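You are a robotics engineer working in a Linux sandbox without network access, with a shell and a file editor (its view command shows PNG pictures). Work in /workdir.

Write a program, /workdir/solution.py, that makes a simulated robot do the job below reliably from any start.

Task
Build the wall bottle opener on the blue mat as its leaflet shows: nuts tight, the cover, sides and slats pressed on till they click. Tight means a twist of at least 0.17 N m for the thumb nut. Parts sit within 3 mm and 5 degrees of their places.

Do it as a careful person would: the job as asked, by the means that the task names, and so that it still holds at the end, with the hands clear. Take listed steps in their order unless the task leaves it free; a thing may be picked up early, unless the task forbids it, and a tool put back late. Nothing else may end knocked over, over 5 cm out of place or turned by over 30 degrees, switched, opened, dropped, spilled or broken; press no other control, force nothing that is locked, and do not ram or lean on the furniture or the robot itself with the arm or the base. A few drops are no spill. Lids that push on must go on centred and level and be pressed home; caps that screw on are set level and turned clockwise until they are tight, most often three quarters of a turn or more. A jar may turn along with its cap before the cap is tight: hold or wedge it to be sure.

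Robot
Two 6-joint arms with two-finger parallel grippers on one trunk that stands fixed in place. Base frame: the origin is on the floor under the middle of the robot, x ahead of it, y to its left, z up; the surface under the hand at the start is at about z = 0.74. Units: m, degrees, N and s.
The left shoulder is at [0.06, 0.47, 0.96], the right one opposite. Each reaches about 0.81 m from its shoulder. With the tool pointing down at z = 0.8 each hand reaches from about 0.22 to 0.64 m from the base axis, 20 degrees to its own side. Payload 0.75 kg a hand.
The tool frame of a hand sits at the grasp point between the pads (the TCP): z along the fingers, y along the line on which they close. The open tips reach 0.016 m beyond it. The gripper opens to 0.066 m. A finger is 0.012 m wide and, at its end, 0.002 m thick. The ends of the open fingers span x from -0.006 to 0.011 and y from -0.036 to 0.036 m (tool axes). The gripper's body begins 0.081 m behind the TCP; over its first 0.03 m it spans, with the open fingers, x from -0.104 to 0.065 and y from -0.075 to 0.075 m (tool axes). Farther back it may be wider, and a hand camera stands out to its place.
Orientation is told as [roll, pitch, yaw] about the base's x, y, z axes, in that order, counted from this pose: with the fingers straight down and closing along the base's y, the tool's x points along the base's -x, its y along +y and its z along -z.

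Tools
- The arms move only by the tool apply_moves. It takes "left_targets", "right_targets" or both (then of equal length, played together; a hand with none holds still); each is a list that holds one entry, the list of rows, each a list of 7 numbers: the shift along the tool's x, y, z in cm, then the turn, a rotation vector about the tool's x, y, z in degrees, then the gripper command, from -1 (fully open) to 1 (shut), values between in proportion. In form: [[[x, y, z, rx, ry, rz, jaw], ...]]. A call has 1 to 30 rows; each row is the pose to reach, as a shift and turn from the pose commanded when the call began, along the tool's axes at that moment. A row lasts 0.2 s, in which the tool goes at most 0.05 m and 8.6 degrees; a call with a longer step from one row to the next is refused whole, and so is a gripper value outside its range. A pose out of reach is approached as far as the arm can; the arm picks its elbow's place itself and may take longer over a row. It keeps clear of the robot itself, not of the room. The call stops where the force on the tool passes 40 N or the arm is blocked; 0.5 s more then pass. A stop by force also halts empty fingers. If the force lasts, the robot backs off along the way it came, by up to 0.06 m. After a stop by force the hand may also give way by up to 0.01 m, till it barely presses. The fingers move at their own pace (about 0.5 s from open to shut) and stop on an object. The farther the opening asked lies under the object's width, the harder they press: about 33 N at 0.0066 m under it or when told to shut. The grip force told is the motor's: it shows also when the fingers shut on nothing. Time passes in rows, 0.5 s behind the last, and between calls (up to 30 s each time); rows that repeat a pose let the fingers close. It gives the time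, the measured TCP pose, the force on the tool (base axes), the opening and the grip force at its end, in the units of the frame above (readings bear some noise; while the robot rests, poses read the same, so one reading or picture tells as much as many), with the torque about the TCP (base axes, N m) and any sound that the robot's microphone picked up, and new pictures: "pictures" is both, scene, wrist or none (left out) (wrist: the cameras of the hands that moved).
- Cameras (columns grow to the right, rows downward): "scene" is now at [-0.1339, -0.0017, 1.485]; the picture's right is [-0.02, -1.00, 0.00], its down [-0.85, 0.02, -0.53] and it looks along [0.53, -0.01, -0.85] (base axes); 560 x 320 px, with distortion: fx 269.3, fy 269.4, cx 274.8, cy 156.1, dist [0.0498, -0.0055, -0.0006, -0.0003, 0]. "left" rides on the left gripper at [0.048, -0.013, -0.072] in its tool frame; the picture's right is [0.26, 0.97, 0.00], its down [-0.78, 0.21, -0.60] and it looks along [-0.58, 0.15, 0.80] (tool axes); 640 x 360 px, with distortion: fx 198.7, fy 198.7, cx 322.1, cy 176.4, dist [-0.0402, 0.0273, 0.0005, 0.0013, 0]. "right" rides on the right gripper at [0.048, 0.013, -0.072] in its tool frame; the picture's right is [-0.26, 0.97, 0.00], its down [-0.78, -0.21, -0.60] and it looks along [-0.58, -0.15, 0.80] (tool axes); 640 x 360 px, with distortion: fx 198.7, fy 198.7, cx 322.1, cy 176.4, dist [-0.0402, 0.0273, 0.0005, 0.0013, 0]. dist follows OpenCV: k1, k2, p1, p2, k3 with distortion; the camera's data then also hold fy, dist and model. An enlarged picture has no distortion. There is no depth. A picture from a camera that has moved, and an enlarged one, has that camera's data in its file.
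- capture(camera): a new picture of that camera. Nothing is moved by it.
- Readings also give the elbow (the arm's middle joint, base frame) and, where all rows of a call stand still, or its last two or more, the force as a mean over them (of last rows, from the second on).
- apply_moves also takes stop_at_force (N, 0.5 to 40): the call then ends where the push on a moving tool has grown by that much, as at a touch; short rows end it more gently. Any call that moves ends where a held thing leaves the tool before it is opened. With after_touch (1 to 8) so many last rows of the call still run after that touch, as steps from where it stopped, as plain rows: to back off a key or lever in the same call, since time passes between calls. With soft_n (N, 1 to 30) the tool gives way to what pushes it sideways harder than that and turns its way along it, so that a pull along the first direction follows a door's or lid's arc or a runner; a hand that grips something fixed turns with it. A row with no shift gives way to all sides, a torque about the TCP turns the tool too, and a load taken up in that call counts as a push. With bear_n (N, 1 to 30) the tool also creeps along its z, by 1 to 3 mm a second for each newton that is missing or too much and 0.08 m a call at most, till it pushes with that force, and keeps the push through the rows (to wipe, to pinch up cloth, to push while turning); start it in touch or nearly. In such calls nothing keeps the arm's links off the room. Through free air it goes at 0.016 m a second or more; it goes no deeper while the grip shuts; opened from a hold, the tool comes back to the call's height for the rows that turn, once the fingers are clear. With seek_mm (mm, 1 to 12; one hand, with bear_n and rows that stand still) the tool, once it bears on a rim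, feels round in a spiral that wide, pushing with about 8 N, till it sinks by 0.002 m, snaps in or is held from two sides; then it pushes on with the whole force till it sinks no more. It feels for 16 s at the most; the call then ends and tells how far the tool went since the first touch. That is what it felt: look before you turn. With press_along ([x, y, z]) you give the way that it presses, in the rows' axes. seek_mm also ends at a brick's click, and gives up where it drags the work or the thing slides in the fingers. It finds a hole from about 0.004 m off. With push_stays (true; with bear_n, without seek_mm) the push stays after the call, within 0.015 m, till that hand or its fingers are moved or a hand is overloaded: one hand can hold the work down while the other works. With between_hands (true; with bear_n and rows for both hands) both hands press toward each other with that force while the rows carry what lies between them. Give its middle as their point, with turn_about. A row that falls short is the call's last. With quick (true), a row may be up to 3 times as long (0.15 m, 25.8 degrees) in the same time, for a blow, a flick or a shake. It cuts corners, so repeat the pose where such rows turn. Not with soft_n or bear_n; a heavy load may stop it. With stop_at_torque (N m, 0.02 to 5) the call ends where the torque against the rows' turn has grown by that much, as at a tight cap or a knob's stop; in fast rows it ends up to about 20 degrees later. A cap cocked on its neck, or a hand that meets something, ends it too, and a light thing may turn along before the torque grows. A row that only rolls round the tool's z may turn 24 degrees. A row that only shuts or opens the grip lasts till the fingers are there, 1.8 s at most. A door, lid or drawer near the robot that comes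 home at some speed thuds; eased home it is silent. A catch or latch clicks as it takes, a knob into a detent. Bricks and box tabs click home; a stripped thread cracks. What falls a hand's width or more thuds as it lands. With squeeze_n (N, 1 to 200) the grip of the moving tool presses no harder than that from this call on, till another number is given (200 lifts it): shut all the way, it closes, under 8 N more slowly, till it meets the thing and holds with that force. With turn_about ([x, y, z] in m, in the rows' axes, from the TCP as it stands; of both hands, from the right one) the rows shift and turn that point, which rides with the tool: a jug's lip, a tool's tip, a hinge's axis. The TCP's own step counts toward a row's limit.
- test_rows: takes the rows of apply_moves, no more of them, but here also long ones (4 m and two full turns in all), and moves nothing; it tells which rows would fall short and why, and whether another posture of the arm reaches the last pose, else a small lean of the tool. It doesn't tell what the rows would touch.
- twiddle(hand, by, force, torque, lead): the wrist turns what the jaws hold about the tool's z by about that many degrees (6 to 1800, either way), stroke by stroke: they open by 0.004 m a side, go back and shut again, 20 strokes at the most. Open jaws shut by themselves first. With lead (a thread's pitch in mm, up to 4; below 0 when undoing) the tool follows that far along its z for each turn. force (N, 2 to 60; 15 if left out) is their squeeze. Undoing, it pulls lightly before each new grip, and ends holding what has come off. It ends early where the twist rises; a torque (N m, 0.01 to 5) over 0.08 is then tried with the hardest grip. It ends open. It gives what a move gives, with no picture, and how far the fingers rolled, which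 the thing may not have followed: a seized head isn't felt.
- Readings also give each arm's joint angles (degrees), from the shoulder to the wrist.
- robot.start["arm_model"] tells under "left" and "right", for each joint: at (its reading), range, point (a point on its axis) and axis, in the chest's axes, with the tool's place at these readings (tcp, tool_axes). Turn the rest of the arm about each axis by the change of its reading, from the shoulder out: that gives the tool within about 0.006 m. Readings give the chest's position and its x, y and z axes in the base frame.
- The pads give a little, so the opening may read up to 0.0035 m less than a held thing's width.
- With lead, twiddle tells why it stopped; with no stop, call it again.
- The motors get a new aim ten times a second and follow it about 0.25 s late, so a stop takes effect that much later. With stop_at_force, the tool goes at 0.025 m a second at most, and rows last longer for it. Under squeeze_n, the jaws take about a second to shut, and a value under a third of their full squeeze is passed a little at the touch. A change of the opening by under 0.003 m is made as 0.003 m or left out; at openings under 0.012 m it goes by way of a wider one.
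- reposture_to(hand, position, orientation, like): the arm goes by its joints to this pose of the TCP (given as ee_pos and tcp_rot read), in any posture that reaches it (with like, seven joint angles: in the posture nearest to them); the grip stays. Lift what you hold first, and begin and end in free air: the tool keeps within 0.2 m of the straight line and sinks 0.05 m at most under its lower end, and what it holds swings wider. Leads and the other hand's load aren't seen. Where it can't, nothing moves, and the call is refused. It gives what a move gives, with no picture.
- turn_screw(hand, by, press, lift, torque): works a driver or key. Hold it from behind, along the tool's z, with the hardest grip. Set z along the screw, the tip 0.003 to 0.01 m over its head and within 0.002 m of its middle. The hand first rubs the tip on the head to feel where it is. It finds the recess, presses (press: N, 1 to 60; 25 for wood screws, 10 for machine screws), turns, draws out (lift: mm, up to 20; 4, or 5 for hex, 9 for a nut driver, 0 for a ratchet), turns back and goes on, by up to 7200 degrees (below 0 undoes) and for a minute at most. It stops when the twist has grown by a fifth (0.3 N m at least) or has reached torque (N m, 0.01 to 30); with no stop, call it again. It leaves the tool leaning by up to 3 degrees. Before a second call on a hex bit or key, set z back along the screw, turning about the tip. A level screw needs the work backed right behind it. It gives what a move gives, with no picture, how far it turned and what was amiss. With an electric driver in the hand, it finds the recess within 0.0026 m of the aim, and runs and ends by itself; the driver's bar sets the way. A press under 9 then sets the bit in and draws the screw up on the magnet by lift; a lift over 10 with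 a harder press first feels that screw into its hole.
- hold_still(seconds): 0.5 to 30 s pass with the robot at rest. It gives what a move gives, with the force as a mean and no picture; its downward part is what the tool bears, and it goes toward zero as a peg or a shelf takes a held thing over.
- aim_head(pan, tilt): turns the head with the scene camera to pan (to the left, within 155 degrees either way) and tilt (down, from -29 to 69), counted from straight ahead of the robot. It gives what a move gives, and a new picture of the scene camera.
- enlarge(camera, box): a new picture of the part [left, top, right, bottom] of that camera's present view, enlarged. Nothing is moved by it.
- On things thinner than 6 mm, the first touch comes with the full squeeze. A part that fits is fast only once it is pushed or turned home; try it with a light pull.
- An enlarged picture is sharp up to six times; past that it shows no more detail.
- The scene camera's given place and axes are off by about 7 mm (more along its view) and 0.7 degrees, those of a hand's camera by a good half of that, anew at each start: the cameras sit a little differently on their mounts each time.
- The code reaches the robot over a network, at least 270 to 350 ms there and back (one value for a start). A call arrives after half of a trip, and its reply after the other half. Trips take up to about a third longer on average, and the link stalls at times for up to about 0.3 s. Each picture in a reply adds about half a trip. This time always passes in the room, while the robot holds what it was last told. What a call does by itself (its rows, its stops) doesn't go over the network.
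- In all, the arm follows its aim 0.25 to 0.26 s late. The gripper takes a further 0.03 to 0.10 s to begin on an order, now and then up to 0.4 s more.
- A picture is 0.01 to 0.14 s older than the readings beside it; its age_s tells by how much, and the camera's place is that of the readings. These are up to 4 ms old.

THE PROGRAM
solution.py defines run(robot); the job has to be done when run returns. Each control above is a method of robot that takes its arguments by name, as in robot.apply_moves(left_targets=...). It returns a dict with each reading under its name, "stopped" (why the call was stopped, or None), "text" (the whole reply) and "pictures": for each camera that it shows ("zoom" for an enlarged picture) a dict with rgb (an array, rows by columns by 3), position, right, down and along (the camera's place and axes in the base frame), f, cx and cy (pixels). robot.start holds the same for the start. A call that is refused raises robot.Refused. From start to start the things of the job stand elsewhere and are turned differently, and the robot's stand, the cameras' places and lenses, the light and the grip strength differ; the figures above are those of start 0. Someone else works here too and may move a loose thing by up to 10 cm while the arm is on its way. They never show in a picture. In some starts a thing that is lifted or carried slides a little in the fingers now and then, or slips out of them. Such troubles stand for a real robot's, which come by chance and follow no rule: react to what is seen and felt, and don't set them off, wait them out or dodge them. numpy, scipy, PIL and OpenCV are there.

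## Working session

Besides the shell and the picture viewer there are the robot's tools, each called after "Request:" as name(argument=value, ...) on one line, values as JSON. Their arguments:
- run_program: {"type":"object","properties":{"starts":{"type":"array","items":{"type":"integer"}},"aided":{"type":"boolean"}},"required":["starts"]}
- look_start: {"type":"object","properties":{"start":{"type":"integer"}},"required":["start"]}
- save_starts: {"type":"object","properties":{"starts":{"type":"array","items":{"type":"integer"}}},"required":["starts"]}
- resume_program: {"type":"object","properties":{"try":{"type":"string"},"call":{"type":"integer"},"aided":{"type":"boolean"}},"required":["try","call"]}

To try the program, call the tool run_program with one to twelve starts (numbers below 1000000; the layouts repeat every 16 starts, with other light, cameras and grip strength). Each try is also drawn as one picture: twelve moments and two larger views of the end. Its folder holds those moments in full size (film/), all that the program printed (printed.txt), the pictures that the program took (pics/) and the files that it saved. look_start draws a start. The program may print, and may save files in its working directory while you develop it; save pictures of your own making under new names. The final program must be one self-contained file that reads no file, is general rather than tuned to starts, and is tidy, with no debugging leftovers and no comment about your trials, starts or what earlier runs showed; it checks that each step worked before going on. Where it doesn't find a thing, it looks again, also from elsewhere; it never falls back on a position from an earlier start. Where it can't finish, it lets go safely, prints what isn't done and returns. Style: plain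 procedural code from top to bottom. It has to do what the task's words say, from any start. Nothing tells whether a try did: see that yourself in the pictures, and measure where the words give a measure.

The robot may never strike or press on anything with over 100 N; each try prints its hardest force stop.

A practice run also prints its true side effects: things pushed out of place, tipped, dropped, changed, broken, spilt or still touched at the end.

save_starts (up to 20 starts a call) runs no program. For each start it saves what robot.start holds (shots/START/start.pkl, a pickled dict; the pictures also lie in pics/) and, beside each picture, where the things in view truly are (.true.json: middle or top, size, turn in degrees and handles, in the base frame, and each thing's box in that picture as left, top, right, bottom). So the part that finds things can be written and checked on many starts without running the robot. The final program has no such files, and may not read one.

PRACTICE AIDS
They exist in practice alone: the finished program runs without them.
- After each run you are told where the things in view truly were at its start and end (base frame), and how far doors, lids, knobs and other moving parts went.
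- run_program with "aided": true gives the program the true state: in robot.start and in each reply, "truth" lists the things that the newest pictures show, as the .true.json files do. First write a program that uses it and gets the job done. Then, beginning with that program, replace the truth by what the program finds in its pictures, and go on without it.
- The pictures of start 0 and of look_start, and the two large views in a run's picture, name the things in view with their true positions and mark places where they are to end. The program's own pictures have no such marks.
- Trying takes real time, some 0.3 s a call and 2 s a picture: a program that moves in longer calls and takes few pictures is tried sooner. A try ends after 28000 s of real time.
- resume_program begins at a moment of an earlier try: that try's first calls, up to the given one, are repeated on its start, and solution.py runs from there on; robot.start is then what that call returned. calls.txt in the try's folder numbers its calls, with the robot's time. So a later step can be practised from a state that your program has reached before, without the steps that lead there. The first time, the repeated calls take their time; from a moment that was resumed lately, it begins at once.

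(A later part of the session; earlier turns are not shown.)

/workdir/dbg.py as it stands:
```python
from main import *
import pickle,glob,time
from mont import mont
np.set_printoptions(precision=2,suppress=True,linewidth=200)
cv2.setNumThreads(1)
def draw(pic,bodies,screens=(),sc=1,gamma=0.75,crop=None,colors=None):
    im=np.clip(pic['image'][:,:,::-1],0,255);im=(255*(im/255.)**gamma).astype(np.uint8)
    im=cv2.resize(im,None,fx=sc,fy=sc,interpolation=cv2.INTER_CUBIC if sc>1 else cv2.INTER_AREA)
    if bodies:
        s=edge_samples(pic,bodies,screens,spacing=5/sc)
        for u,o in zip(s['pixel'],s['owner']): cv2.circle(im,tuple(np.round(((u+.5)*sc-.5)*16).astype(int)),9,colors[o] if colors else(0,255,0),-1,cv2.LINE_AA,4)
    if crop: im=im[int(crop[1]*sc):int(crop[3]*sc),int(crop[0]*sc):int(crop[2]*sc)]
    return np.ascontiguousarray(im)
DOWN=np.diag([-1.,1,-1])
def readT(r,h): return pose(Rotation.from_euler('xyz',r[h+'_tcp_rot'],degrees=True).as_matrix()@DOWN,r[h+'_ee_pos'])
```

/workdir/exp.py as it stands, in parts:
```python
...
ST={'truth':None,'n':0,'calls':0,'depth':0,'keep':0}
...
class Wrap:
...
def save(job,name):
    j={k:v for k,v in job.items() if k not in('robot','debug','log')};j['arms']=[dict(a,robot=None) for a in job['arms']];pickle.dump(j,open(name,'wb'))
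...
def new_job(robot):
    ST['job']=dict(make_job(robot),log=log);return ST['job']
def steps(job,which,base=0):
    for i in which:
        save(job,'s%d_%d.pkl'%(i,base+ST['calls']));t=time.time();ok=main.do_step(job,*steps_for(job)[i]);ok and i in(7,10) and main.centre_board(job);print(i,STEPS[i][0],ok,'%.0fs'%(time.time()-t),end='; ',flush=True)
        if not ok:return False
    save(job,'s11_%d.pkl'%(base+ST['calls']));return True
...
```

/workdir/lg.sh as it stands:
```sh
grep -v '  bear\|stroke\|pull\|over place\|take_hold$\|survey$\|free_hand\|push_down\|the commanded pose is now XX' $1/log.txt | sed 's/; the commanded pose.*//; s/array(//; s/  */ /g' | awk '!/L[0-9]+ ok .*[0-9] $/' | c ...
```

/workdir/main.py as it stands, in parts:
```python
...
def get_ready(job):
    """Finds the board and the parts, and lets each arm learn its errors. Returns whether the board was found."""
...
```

View /workdir/v/x.png

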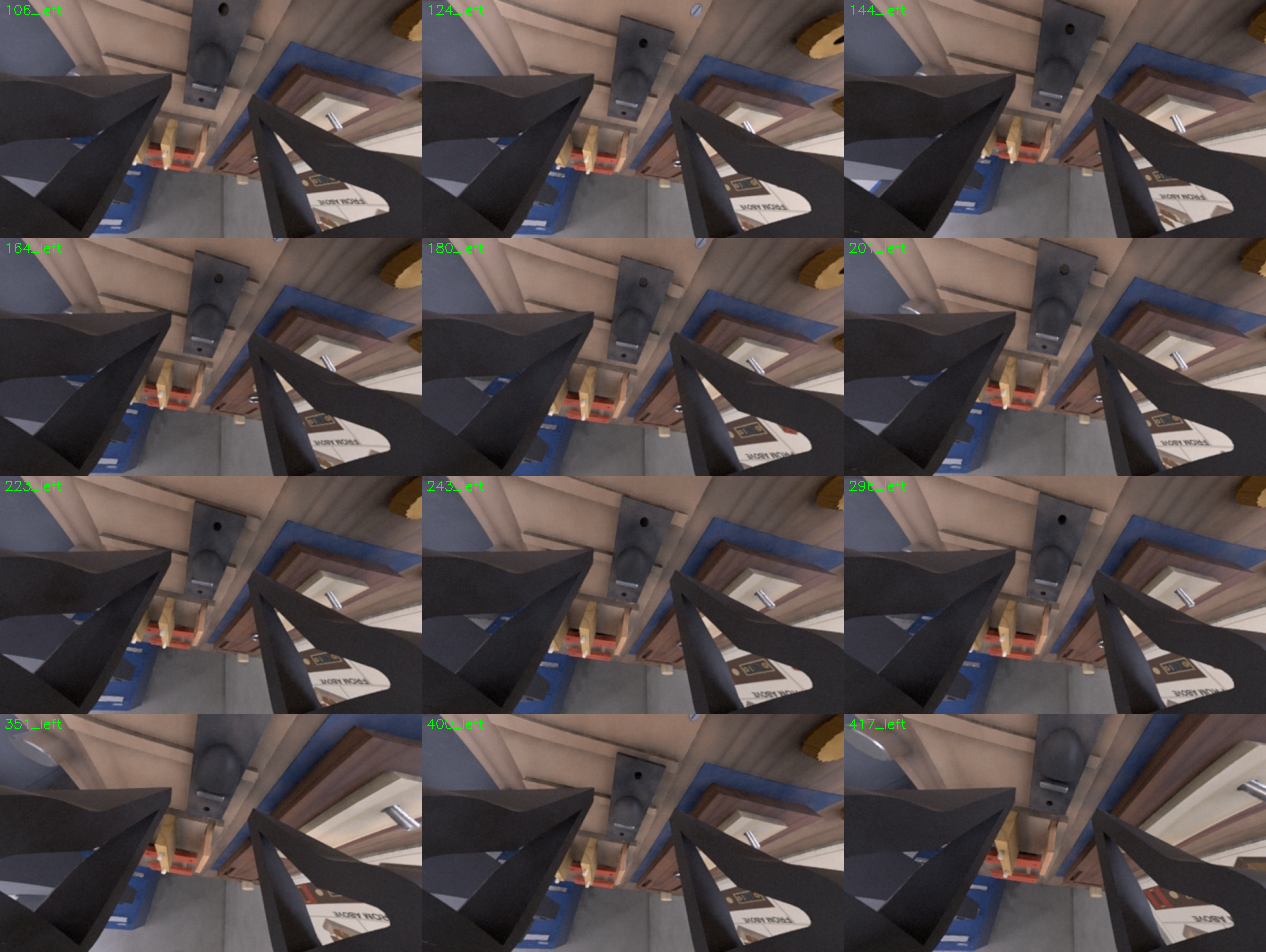

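View /workdir/v/y.png

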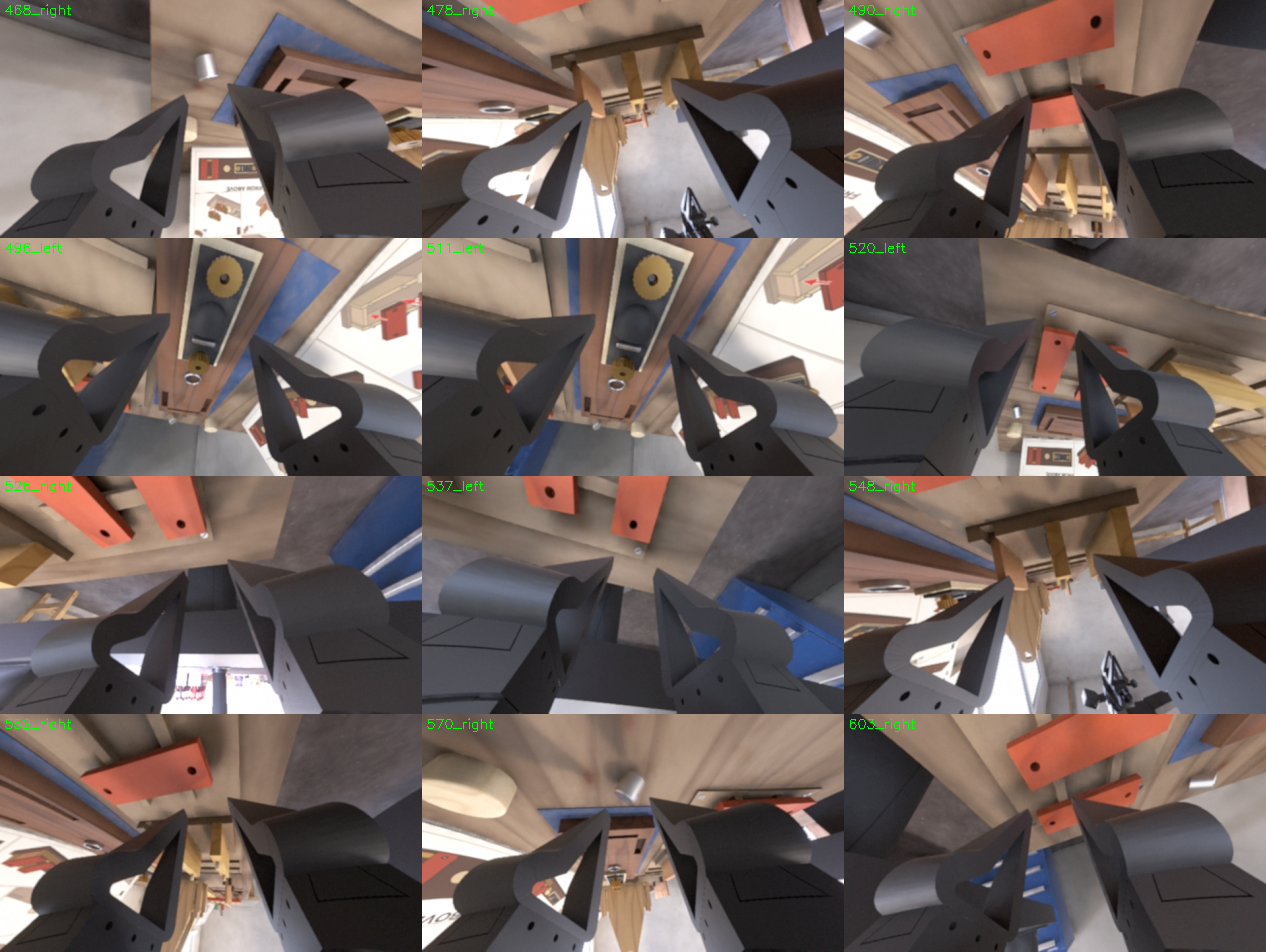

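```bash
cd /workdir; cat > solution.py <<'EOF'
import sys; sys.path.insert(0,'/workdir')
from exp import *
def run(robot):
    job=new_job(Wrap(robot));ST['keep']=1
    get_ready(job);steps(job,[0]);job['failures']=0
    _s=main.survey;n=[0]
    def survey(*a):
        n[0]+=1
        if n[0]>3:raise SystemExit
        save(job,'v%d_%d.pkl'%(n[0],ST['calls']));_s(*a)
    main.survey=survey
    try:steps(job,[1])
    except SystemExit:pass
EOF
```

```text
(no output)
```

Request:
run_program(starts=[128], aided=true)

```text
start 128: the program ran to its end; ended at 473 s after 244 calls; force stops 0; side effects: none; picture: runs/044_start128/film.png
truly, at the start (base frame, m): back board middle [0.535, 0.04, 0.766], turned -90.0 degrees; pale plinth middle [0.32, 0.185, 0.757], turned -90.0 degrees; cast opener middle [0.394, 0.183, 0.762], turned -89.0 degrees; crate bottom middle [0.413, 0.04, 0.771], turned -90.0 degrees; magnet slug middle [0.259, 0.128, 0.75], turned -24.0 degrees; thumb nut middle [0.632, 0.212, 0.75], turned -102.0 degrees; crate side middle [0.313, 0.04, 0.777], turned -90.0 degrees; crate slat middle [0.358, -0.044, 0.757], turned -86.0 degrees; thumb nut middle [0.525, 0.255, 0.75], turned -102.0 degrees; crate side middle [0.363, 0.04, 0.777], turned -90.0 degrees; crate slat middle [0.36, -0.14, 0.757], turned -90.0 degrees; magnet cover middle [0.601, -0.193, 0.753], turned 38.0 degrees; end panel middle [0.505, 0.304, 0.874], turned 0.0 degrees; end panel middle [0.505, 0.368, 0.874], turned 0.0 degrees; long divider middle [0.335, 0.407, 0.786], turned -90.0 degrees; short divider middle [0.505, 0.433, 0.781], turned 0.0 degrees
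truly, at the end (base frame, m): back board middle [0.535, 0.04, 0.766], turned -90.0 degrees; pale plinth middle [0.534, 0.13, 0.767], turned -90.0 degrees; cast opener middle [0.417, 0.164, 0.762], turned -99.0 degrees; crate bottom middle [0.413, 0.04, 0.771], turned -90.0 degrees; magnet slug middle [0.259, 0.128, 0.75], turned -24.0 degrees; thumb nut middle [0.632, 0.212, 0.75], turned -102.0 degrees; crate side middle [0.313, 0.04, 0.777], turned -90.0 degrees; crate slat middle [0.358, -0.044, 0.757], turned -86.0 degrees; thumb nut middle [0.525, 0.255, 0.75], turned -102.0 degrees; crate side middle [0.363, 0.04, 0.777], turned -90.0 degrees; crate slat middle [0.36, -0.14, 0.757], turned -90.0 degrees; magnet cover middle [0.601, -0.193, 0.753], turned 38.0 degrees; end panel middle [0.505, 0.304, 0.874], turned 0.0 degrees; end panel middle [0.505, 0.368, 0.874], turned 0.0 degrees; long divider middle [0.335, 0.407, 0.786], turned -90.0 degrees; short divider middle [0.505, 0.433, 0.781], turned 0.0 degrees
0 plinth True 313s;
```

```bash
cd /workdir; cp final_043.py solution.py; sh lg.sh runs/044_start128 | cut -c1-260 | head -220
```

```text
#36 PLAN plinth ('fit', 'left', 0.9, 15, [ 0., -0., 4.]))
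 #40 L7 ok x1 m0.73 brd 0.76/214 cam 1.7/0.2 plinth 0.95/285 w0.93 true [-145. -215. 15.] err [-0.1 -0.4 0.2] tilt 0/0
#45 take_hold FALSE
#45 FAILED plinth
 #51 F1 scene ['plinth'] FOUND plinth 0.90 true [-144. -216. 15.] err [-0.3 -1.1 0.1] tilt 0/0
#51 PLAN plinth ('fit', 'left', 1.0, 15, [-9., 0., 4.]))
 #55 L8 ok x1 m0.71 brd 0.89/31 cam 1.7/0.3 plinth 0.96/291 w0.92 true [-144. -216. 15.] err [-0.2 -0.3 0.1] tilt 0/0
#60 take_hold FALSE
#60 FAILED plinth
 #67 F2 scene ['plinth'] FOUND plinth 0.91 true [-145. -199. 15.] err [-0.6 -0.7 0. ] tilt 0/0
#67 PLAN plinth ('fit', 'left', 3.3, 10, [9., 0., 4.]))
 #70 L9 ok x1 m0.76 brd 0.76/216 cam 0.9/0.1 plinth 0.95/333 w0.90 true [-145. -199. 15.] err [-0.2 -0.8 0.8] tilt 0/0
#75 take_hold FALSE
#75 FAILED plinth
 #81 F3 scene ['plinth'] FOUND plinth 0.91 true [-145. -200. 15.] err [-0.3 -0.1 0. ] tilt 0/0
#81 PLAN plinth ('fit', 'left', 3.6, 5, [9., 0., 4.]))
 #84 L10 ok x1 m0.78 brd 0.77/205 cam 0.3/0.0 plinth 0.96/371 w0.95 true [-145. -200. 15.] err [ 0.3 -0.4 0.9] tilt 0/0
#89 take_hold FALSE
#89 FAILED plinth
 #95 F4 scene ['plinth'] FOUND plinth 0.92 true [-145. -200. 15.] err [-0.4 -0.1 -0. ] tilt 0/0
#95 PLAN plinth ('fit', 'left', 4.0, 15, [18., 0., 7.]))
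 #98 L11 ok x1 m0.76 brd 0.75/208 cam 0.4/0.2 plinth 0.96/391 w0.95 true [-145. -200. 15.] err [-0. -0.4 0.7] tilt 0/0
#103 take_hold FALSE
#103 FAILED plinth
 #109 F5 scene ['plinth'] FOUND plinth 0.91 true [-145. -200. 15.] err [-0.4 -0.1 -0. ] tilt 0/0
#109 PLAN plinth ('fit', 'left', 4.5, 20, [18., -0., 7.]))
 #113 L12 ok x1 m0.71 brd 0.00/0 cam 0.5/0.1 plinth 0.97/227 w0.95 true [-145. -200. 15.] err [-0. 0.9 0.4] tilt 0/0
#120 take_hold FALSE
#120 FAILED plinth
 #127 F6 scene ['plinth'] FOUND plinth 0.93 true [-144. -217. 15.] err [-0. -0.5 -0.1] tilt 0/0
#127 PLAN plinth ('fit', 'left', 1.5, 5, [9., 0., 4.]))
 #130 L13 ok x1 m0.76 brd 0.74/175 cam 1.0/0.1 plinth 0.97/373 w0.95 true [-144. -217. 15.] err [ 0.5 -0.9 0.9] tilt 0/0
#137 take_hold FALSE
#137 FAILED plinth
 #143 F7 scene ['plinth'] FOUND plinth 0.91 true [-146. -212. 15.] err [ 0.1 -0.3 -0.1] tilt 0/0
#143 PLAN plinth ('fit', 'left', 1.1, 20, [0., 0., 4.]))
 #146 L14 ok x1 m0.75 brd 0.73/226 cam 0.4/0.2 plinth 0.97/281 w0.95 true [-146. -212. 15.] err [ 0.3 -0.9 0.9] tilt 0/0
#151 take_hold FALSE
#151 FAILED plinth
 #157 F8 scene ['plinth'] FOUND plinth 0.89 true [-145. -206. 15.] err [-0.2 -0.6 -0.1] tilt 0/0
#157 PLAN plinth ('fit', 'left', 1.3, 20, [-9., 0., 4.]))
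 #160 L15 ok x1 m0.73 brd 0.77/230 cam 0.3/0.0 plinth 0.97/256 w0.94 true [-145. -206. 15.] err [ 0.2 -1.2 0.8] tilt 0/0
#167 L16 ok x5 m0.58 brd 0.60/261 cam 1.1/0.1 plinth 0.54/293 w0.49 true [-106. -45. 67.] err [0.7 0.2 0.4] tilt 0/0
#168 lower_onto
 #171 L17 ok x1 m0.84 brd 0.81/236 cam 0.3/0.2 plinth 0.92/294 w0.88 true [-92. -1. 57.] err [ 0.4 -0. -0.2] tilt 0/0 at [ 1.6 1. 31.8 -0. 0.3 0.7]
 #179 L18 ok x1 m0.78 brd 0.71/304 cam 0.4/0.0 plinth 0.88/276 w0.77 true [-91. -1. 29.] err [ 0.9 0.4 -0.2] tilt 3/3 at [-0.2 0.6 3.8 -0.1 2.6 0. ]
#184 L19 ok x1 m0.81 brd 0.76/457 cam 0.3/0.1 plinth 0.93/257 w0.82 true [-90. -1. 25.] err [0.2 0.4 0.3] tilt 0/0
#184 PLAN opener ('fit', 'left', 0.9, 15, [0., 0., 2.]))
 #187 L20 ok x1 m0.74 brd 0.78/338 cam 0.7/0.0 opener 0.78/302 w0.67 true [-143. -141. 20.] err [-1. 0.1 1.4] tilt 0/0
#192 take_hold FALSE
#192 FAILED opener
 #199 F9 scene ['opener'] FOUND opener 0.84 true [-138. -133. 20.] err [-0.6 0.7 0.2] tilt 0/0
#199 PLAN opener ('fit', 'left', 1.1, 20, [0., 0., 2.]))
 #203 L21 ok x1 m0.74 brd 0.78/356 cam 0.5/0.1 opener 0.76/312 w0.61 true [-138. -133. 20.] err [-0.5 -0.3 1.6] tilt 0/0
#210 take_hold FALSE
#210 FAILED opener
 #217 F10 scene ['opener'] FOUND opener 0.87 true [-125. -125. 20.] err [-0.2 0.2 0.1] tilt 0/0
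#217 PLAN opener ('fit', 'left', 1.7, 15, [-24., -0., 2.]))
 #221 L22 ok x1 m0.76 brd 0.77/319 cam 0.5/0.1 opener 0.80/386 w0.74 true [-125. -125. 20.] err [-0.2 -0.6 1.7] tilt 0/0
#228 take_hold FALSE
#228 FAILED opener
 #235 F11 scene ['opener'] FOUND opener 0.87 true [-125. -125. 20.] err [-0.3 0.2 0.1] tilt 0/0
#235 PLAN opener ('fit', 'left', 1.3, 15, [-16., -0., 2.]))
 #239 L23 ok x1 m0.76 brd 0.78/322 cam 0.2/0.1 opener 0.80/398 w0.75 true [-125. -125. 20.] err [-0.1 -0.8 1.9] tilt 0/0
#244 take_hold FALSE
#244 FAILED opener
```

```bash
cd /workdir; wc -l src/*.py; cat src/a_geometry.py
```

```text
   283 src/a_geometry.py
   182 src/b_vision.py
   261 src/c_find.py
   198 src/d_arms.py
   459 src/e_plan.py
   213 src/f_look.py
   542 src/g_skills.py
    84 src/h_run.py
  2222 total
"""Builds the wall bottle opener on the blue mat, in the order of its leaflet.

Things are found and measured by fitting the edges of their shapes to the pictures. Each picture of
a hand camera also teaches the program how that arm's true pose differs from its readings.
Lengths are in metres and angles in radians; only the shapes are given in millimetres.
"""
import contextlib
import itertools

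import cv2
import numpy as np
from scipy.spatial import ConvexHull
from scipy.spatial.transform import Rotation

MM = 0.001
DEG = np.pi / 180
TABLE = 0.74
UP = np.array([0.0, 0.0, 1.0])
HANDS = ('left', 'right')


# ---------------------------------------------------------------- rigid motions

def pose(turn=np.eye(3), place=(0, 0, 0)):
    out = np.zeros(np.broadcast_shapes(np.shape(turn)[:-2], np.shape(place)[:-1]) + (4, 4))
    out[..., :3, :3], out[..., :3, 3], out[..., 3, 3] = turn, place, 1
    return out


def rotation(vector):
    return Rotation.from_rotvec(vector).as_matrix()


def about(axis, angle):
    """Rotation matrices about the x, y or z axis (0, 1, 2), for one angle or an array of them."""
    i, j = (axis + 1) % 3, (axis + 2) % 3
    out = np.zeros(np.shape(angle) + (3, 3))
    out[..., axis, axis] = 1
    out[..., i, i] = out[..., j, j] = np.cos(angle)
    out[..., j, i], out[..., i, j] = np.sin(angle), -np.sin(angle)
    return out


def flat(x, y, z, yaw=0.0):
    return pose(about(2, yaw), (x, y, z))


def raised(frame, height):
    return flat(0, 0, height) @ frame


def invert(frame):
    back = np.swapaxes(frame[..., :3, :3], -1, -2)
    return pose(back, -(back @ frame[..., :3, 3:])[..., 0])


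def carry(frame, points):
    return points @ frame[:3, :3].T + frame[:3, 3]


def twisted(frame, twist, pivot=None):
    """The frame shifted by twist[:3] and turned by twist[3:] about the pivot (its origin if none)."""
    pivot = frame[:3, 3] if pivot is None else pivot
    turn = rotation(twist[3:])
    return pose(turn @ frame[:3, :3], pivot + turn @ (frame[:3, 3] - pivot) + twist[:3])


def difference(start, end):
    """The twist that takes start to end."""
    turn = Rotation.from_matrix(end[:3, :3] @ start[:3, :3].T).as_rotvec()
    return np.r_[end[:3, 3] - start[:3, 3], turn]


def size(vector):
    return float(np.linalg.norm(vector))


def yaw_of(frame):
    return np.arctan2(frame[1, 0], frame[0, 0])


def upright(frame):
    return frame[2, 2] > 0.9


def spread(shift=0.0, height=0.0, tilt=0.0, yaw=0.0):
    """Columns of twists, each as large as the doubt about a pose in that direction."""
    sizes = np.array([shift, shift, height, tilt, tilt, yaw])
    return np.diag(sizes)[:, sizes > 0]


# ---------------------------------------------------------------- shapes

def straight_edge(start, end, normals, gap):
    start, end = np.array(start, float), np.array(end, float)
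    length = size(end - start)
    count = max(1, round(length / gap))
    along = (end - start) / length
    points = start + np.outer(0.7 + (np.arange(count) + 0.5) / count * (length - 1.4), along)
    return np.hstack([points, np.tile(np.r_[along, normals[0], normals[1]], (count, 1))])


def round_edge(x, y, radius, z, slopes, gap):
    """A circle between two faces, whose normals rise by these slopes (degrees) from straight outward."""
    angle = np.linspace(0, 2 * np.pi, max(14, round(8 * radius / gap)), endpoint=False)
    out = np.column_stack([np.cos(angle), np.sin(angle), 0 * angle])
    normals = [out * np.cos(slope * DEG) + UP * np.sin(slope * DEG) for slope in slopes]
    return np.hstack([out * radius + (x, y, z), np.cross(UP, out), *normals])


def box_edges(low, high, top_only, gap):
    edges = []
    for i, a, b in np.ndindex(3, 2, 2):
        j, k = (i + 1) % 3, (i + 2) % 3
        start = low.copy()
        start[j], start[k] = (low, high)[a][j], (low, high)[b][k]
        end = start.copy()
        end[i] = high[i]
        if not top_only:
            edges.append(straight_edge(start, end, (np.eye(3)[j] * (2 * a - 1), np.eye(3)[k] * (2 * b - 1)), gap))
        elif i < 2 and start[2] == high[2]:
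            edges.append(straight_edge(start, end, (UP, UP), gap))
    return edges


def make_shape(*pieces, gap=1.2):
    """Edge points and convex solids of a list of pieces.

    box: a solid with slightly rounded edges; block: one without; rim: only the top edges of a box; rod: an upright
    cylinder with chamfers at its foot and head; cap: one with a rounded head; hole: a circle on a face that looks up or down;
    wire: one edge; hull: a solid round points.
    """
    edges, rods, corners = [np.zeros((0, 12))], [], []
    for kind, *numbers in pieces:
        numbers = np.array(numbers, float)
        if kind in ('box', 'block', 'rim'):
            low, high = numbers[0::2], numbers[1::2]
            if kind != 'block':
                inset = 0.17 * (kind == 'box')
                edges += box_edges(low + inset, high - inset, kind == 'rim', gap)
            if kind != 'rim':
                corners.append(np.array([np.where(pick, high, low) for pick in np.ndindex(2, 2, 2)]))
        elif kind in ('rod', 'cap'):
            x, y, radius, low, high, foot, head = numbers
            circles = [(radius, low + foot, (0, -45 if foot else -90))]
            if kind == 'cap':
                circles += [(radius - head * (1 - np.cos(slope * DEG)), high - head * (1 - np.sin(slope * DEG)), (slope - 15, slope + 15))
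                            for slope in (15, 45, 75)]
            else:
                circles += [(radius, high - head, (0, 45)), (radius - head, high, (45, 90))] if head else [(radius, high, (0, 90))]
            edges += [round_edge(x, y, *circle, gap) for circle in circles]
            rods.append(np.array([x, y, radius, low + foot, high - head]) * MM)
            ring = about(2, np.arange(12) * np.pi / 6) @ (radius, 0, 0)
            corners.append(np.vstack([ring + (x, y, low), ring + (x, y, high)]))
        elif kind == 'hole':
            edges.append(round_edge(*numbers[:4], [90 * numbers[4]] * 2, gap))
        elif kind == 'wire':
            edges.append(straight_edge(*numbers, (UP, -UP), gap))
        else:
            corners.append(numbers)
    edges = np.vstack(edges)
    edges[:, :3] *= MM
    solids = [(np.unique(ConvexHull(c * MM).equations.round(7), axis=0), c.min(0) * MM, c.max(0) * MM) for c in corners]
    every = np.vstack(corners) * MM
    return {'edges': edges, 'gap': gap * MM, 'rods': rods, 'solids': solids, 'corners': every,
            'middle': (every.min(0) + every.max(0)) / 2, 'radius': size(np.ptp(every, axis=0)) / 2}


def both_faces(x, y, radius, top):
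    return ('hole', x, y, radius, top, 1), ('hole', x, y, radius, 0, -1)


# The poses of panels in the tray's rack, seen from the mat's middle.
SLOTS = [flat(x, 0, 0.0065, np.pi / 2) for x in (-0.222, -0.172, -0.122)]
SHAPES = {
    'bench': make_shape(
        ('rim', -75, 75, -180, 180, 0, 2), ('box', -255, -95, -205, 215, 0, 4),
        ('block', -75, 75, -180, 180, -9, 2),
        ('block', -250, -100, 167, 177, 0, 12), ('block', -250, -100, 113, 123, 0, 12),
        ('block', -153, -143, -200, -80, 0, 12), ('block', -207, -197, -200, -80, 0, 12),
        ('block', -242, -106, -46, 46, 0, 18), gap=3),
    'board': make_shape(
        ('box', -165, 165, -56, 56, 0, 19.9), ('rim', 142.7, 151.6, -36.7, 36.7, 0, 19.8),
        ('rim', 77.5, 138.5, 36.7, 49.3, 0, 19.8), ('rim', 77.5, 138.5, -49.3, -36.7, 0, 19.8),
        ('rod', 16, 0, 13.3, 20, 28, 0, 1), ('hole', 16, 0, 10.6, 28, 1),
        ('rod', -135, 0, 2.7, 20, 49, 0, 0), ('rod', -45, 0, 2.7, 20, 49, 0, 0), gap=2),
    'plinth': make_shape(('box', -64, 64, -26, 26, 0, 10), *both_faces(-45, 0, 3.5, 10), *both_faces(45, 0, 3.5, 10)),
    'opener': make_shape(
        ('box', -58, 58, -21, 21, 0, 5), *both_faces(-45, 0, 3.5, 5), *both_faces(45, 0, 3.5, 5),
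        ('hull', (-23, -5, 5), (-23, 5, 5), *[(x, y, z) for x, w, h in ((-12, 16, 16), (9, 19, 21))
                                              for y, z in ((-w, 5), (-0.65 * w, h), (0.65 * w, h), (w, 5))]),
        ('rim', 20, 24, -12.5, 12.5, 5, 12), ('block', 20, 24, -12.5, 12.5, 5, 12)),
    'nut': make_shape(('rod', 0, 0, 11.8, 8, 21, 0, 0), ('rod', 0, 0, 7.6, 0, 8, 0, 0), *both_faces(0, 0, 3, 21)),
    'slug': make_shape(('rod', 0, 0, 10, 0, 20, 1, 1)),
    'cover': make_shape(('cap', 0, 0, 18, 0, 26, 0, 2), ('hole', 0, 0, 13.6, 0, -1)),
    'bottom': make_shape(('box', -36, 36, -4, 4, 0, 49)),
    'side': make_shape(('box', -48, 48, -6, 6, 9.3, 52), ('box', -30, 30, -6, 6, 0, 9.3),
                       ('rod', -29, 0, 3, 52, 61, 0, 1), ('rod', 29, 0, 3, 52, 61, 0, 1)),
    'slat': make_shape(('box', -17, 17, -54, 54, 0, 10), *both_faces(0, -43, 3.3, 10), *both_faces(0, 43, 3.3, 10)),
}

# What else stands on the table, seen from the mat's middle: the next kit and the leaflet.
SURROUNDINGS = make_shape(
    ('block', -295, 600, -268, 900, -40, 0), ('block', -257, 85, 243, 700, -9, 4),
    ('block', -88, 28, 246, 520, 0, 26), ('block', -126, 66, 257, 335, 20, 127), ('block', -99, 41, 335, 470, 0, 80),
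    ('hull', *[(x, y, z) for y in (257, 335) for x, z in ((-102, 125), (42, 125), (-57, 262), (-3, 262))]),
    ('block', -215, -185, 262, 480, 0, 88),
    ('hull', *[(x, y, z) for y in (-240, 240) for x, z in ((160, 0), (400, 0), (250, 270), (400, 270))]))

# One finger in the tool's frame, with y counted from its gripping face.
FINGER_WIRES = [((4.85, -0.1, 16), (-4.85, -0.1, 16)), ((-5, 0, 15), (-17.7, 3.5, -20)), ((5.15, 3.4, 15), (12.3, 18.4, -20)),
                ((-0.9, 2.1, -3), (4.6, 4.7, -30)), ((-1.6, 2, -3), (-11.2, 4.7, -30))]
FINGER_HULLS = [[(x, y, z) for x, z, inner, outer in ((5, 16, 0, 3), (-5, 16, 0, 3), (16.2, -38, 5.6, 26.3), (-24.4, -38, 5.6, 26.3))
                 for y in (inner, outer)],
                [(x, y, z) for y in (6, 31) for x, z in ((16, -39), (25, -51), (26.5, -58), (24, -66), (28, -85), (-28, -85), (-25, -39))]]


def finger_shape(opening):
    """Both fingers in the tool's frame, at this opening."""
    pieces = []
    for side in (-1, 1):
        def at(*points):
            return [(x, side * (opening / 2 / MM + y), z) for x, y, z in points]
        pieces += [('wire', *at(*wire)) for wire in FINGER_WIRES]
        pieces += [('hull', *at(*hull)) for hull in FINGER_HULLS]
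    return make_shape(*pieces)


def outline(shape, eye):
    """Points and directions of those edges of a shape that face the eye, all in the shape's frame.

    Where a surface is rounded, an edge shows only as a silhouette.
    """
    edges = shape['edges']
    ray = eye - edges[:, :3]
    first, second = (ray * edges[:, 6:9]).sum(1) > 0, (ray * edges[:, 9:]).sum(1) > 0
    rounded = np.abs((edges[:, 6:9] * edges[:, 9:]).sum(1) - np.cos(30 * DEG)) < 0.01
    parts, shown = [edges[:, :6]], [np.where(rounded, first ^ second, first | second)]
    for x, y, radius, low, high in shape['rods']:
        away = np.hypot(eye[0] - x, eye[1] - y)
        heights = np.linspace(low + MM, high - MM, max(2, round((high - low) / shape['gap'])))
        for side in (-1, 1):
            angle = np.arctan2(eye[1] - y, eye[0] - x) + side * np.arccos(min(1, radius / away))
            line = np.tile([x + radius * np.cos(angle), y + radius * np.sin(angle), 0, 0, 0, 1], (len(heights), 1))
            line[:, 2] = heights
            parts.append(line)
            shown.append(np.full(len(heights), away > 1.3 * radius))
    index = np.nonzero(np.concatenate(shown))[0]
    edges = np.vstack(parts)[index]
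    return edges[:, :3], edges[:, 3:], index


def hidden(points, eye, body):
    """Which points the body hides from the eye."""
    back = invert(body['pose'])
    eye = carry(back, eye)
    rays = carry(back, points) - eye
    out = np.zeros(len(points), bool)
    for planes, _, _ in body['shape']['solids']:
        rate = rays @ planes[:, :3].T + 1e-12
        share = -(planes[:, :3] @ eye + planes[:, 3] + 0.0008) / rate
        out |= np.where(rate < 0, share, 0).max(1) < np.minimum(np.where(rate > 0, share, 1).min(1), 1)
    return out


def distance(points, bodies, limit=0.07):
    """How far each point is from the nearest body, up to the limit; below zero inside one."""
    every = points.reshape(-1, 3)
    out = np.full(len(every), limit)
    for body in bodies:
        local = carry(invert(body['pose']), every)
        shape = body['shape']
        around = np.nonzero(((local - shape['middle']) ** 2).sum(1) < (shape['radius'] + limit) ** 2)[0]
        local = local[around]
        for planes, low, high in shape['solids']:
            outside = np.linalg.norm(np.maximum(np.maximum(low - local, local - high), 0), axis=1)
            near = outside < out[around]
            depth = (local[near] @ planes[:, :3].T + planes[:, 3]).max(1)
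            depth = np.where(depth > 0, np.maximum(depth, outside[near]), depth)
            out[around[near]] = np.minimum(out[around[near]], depth)
    return out.reshape(points.shape[:-1])
```

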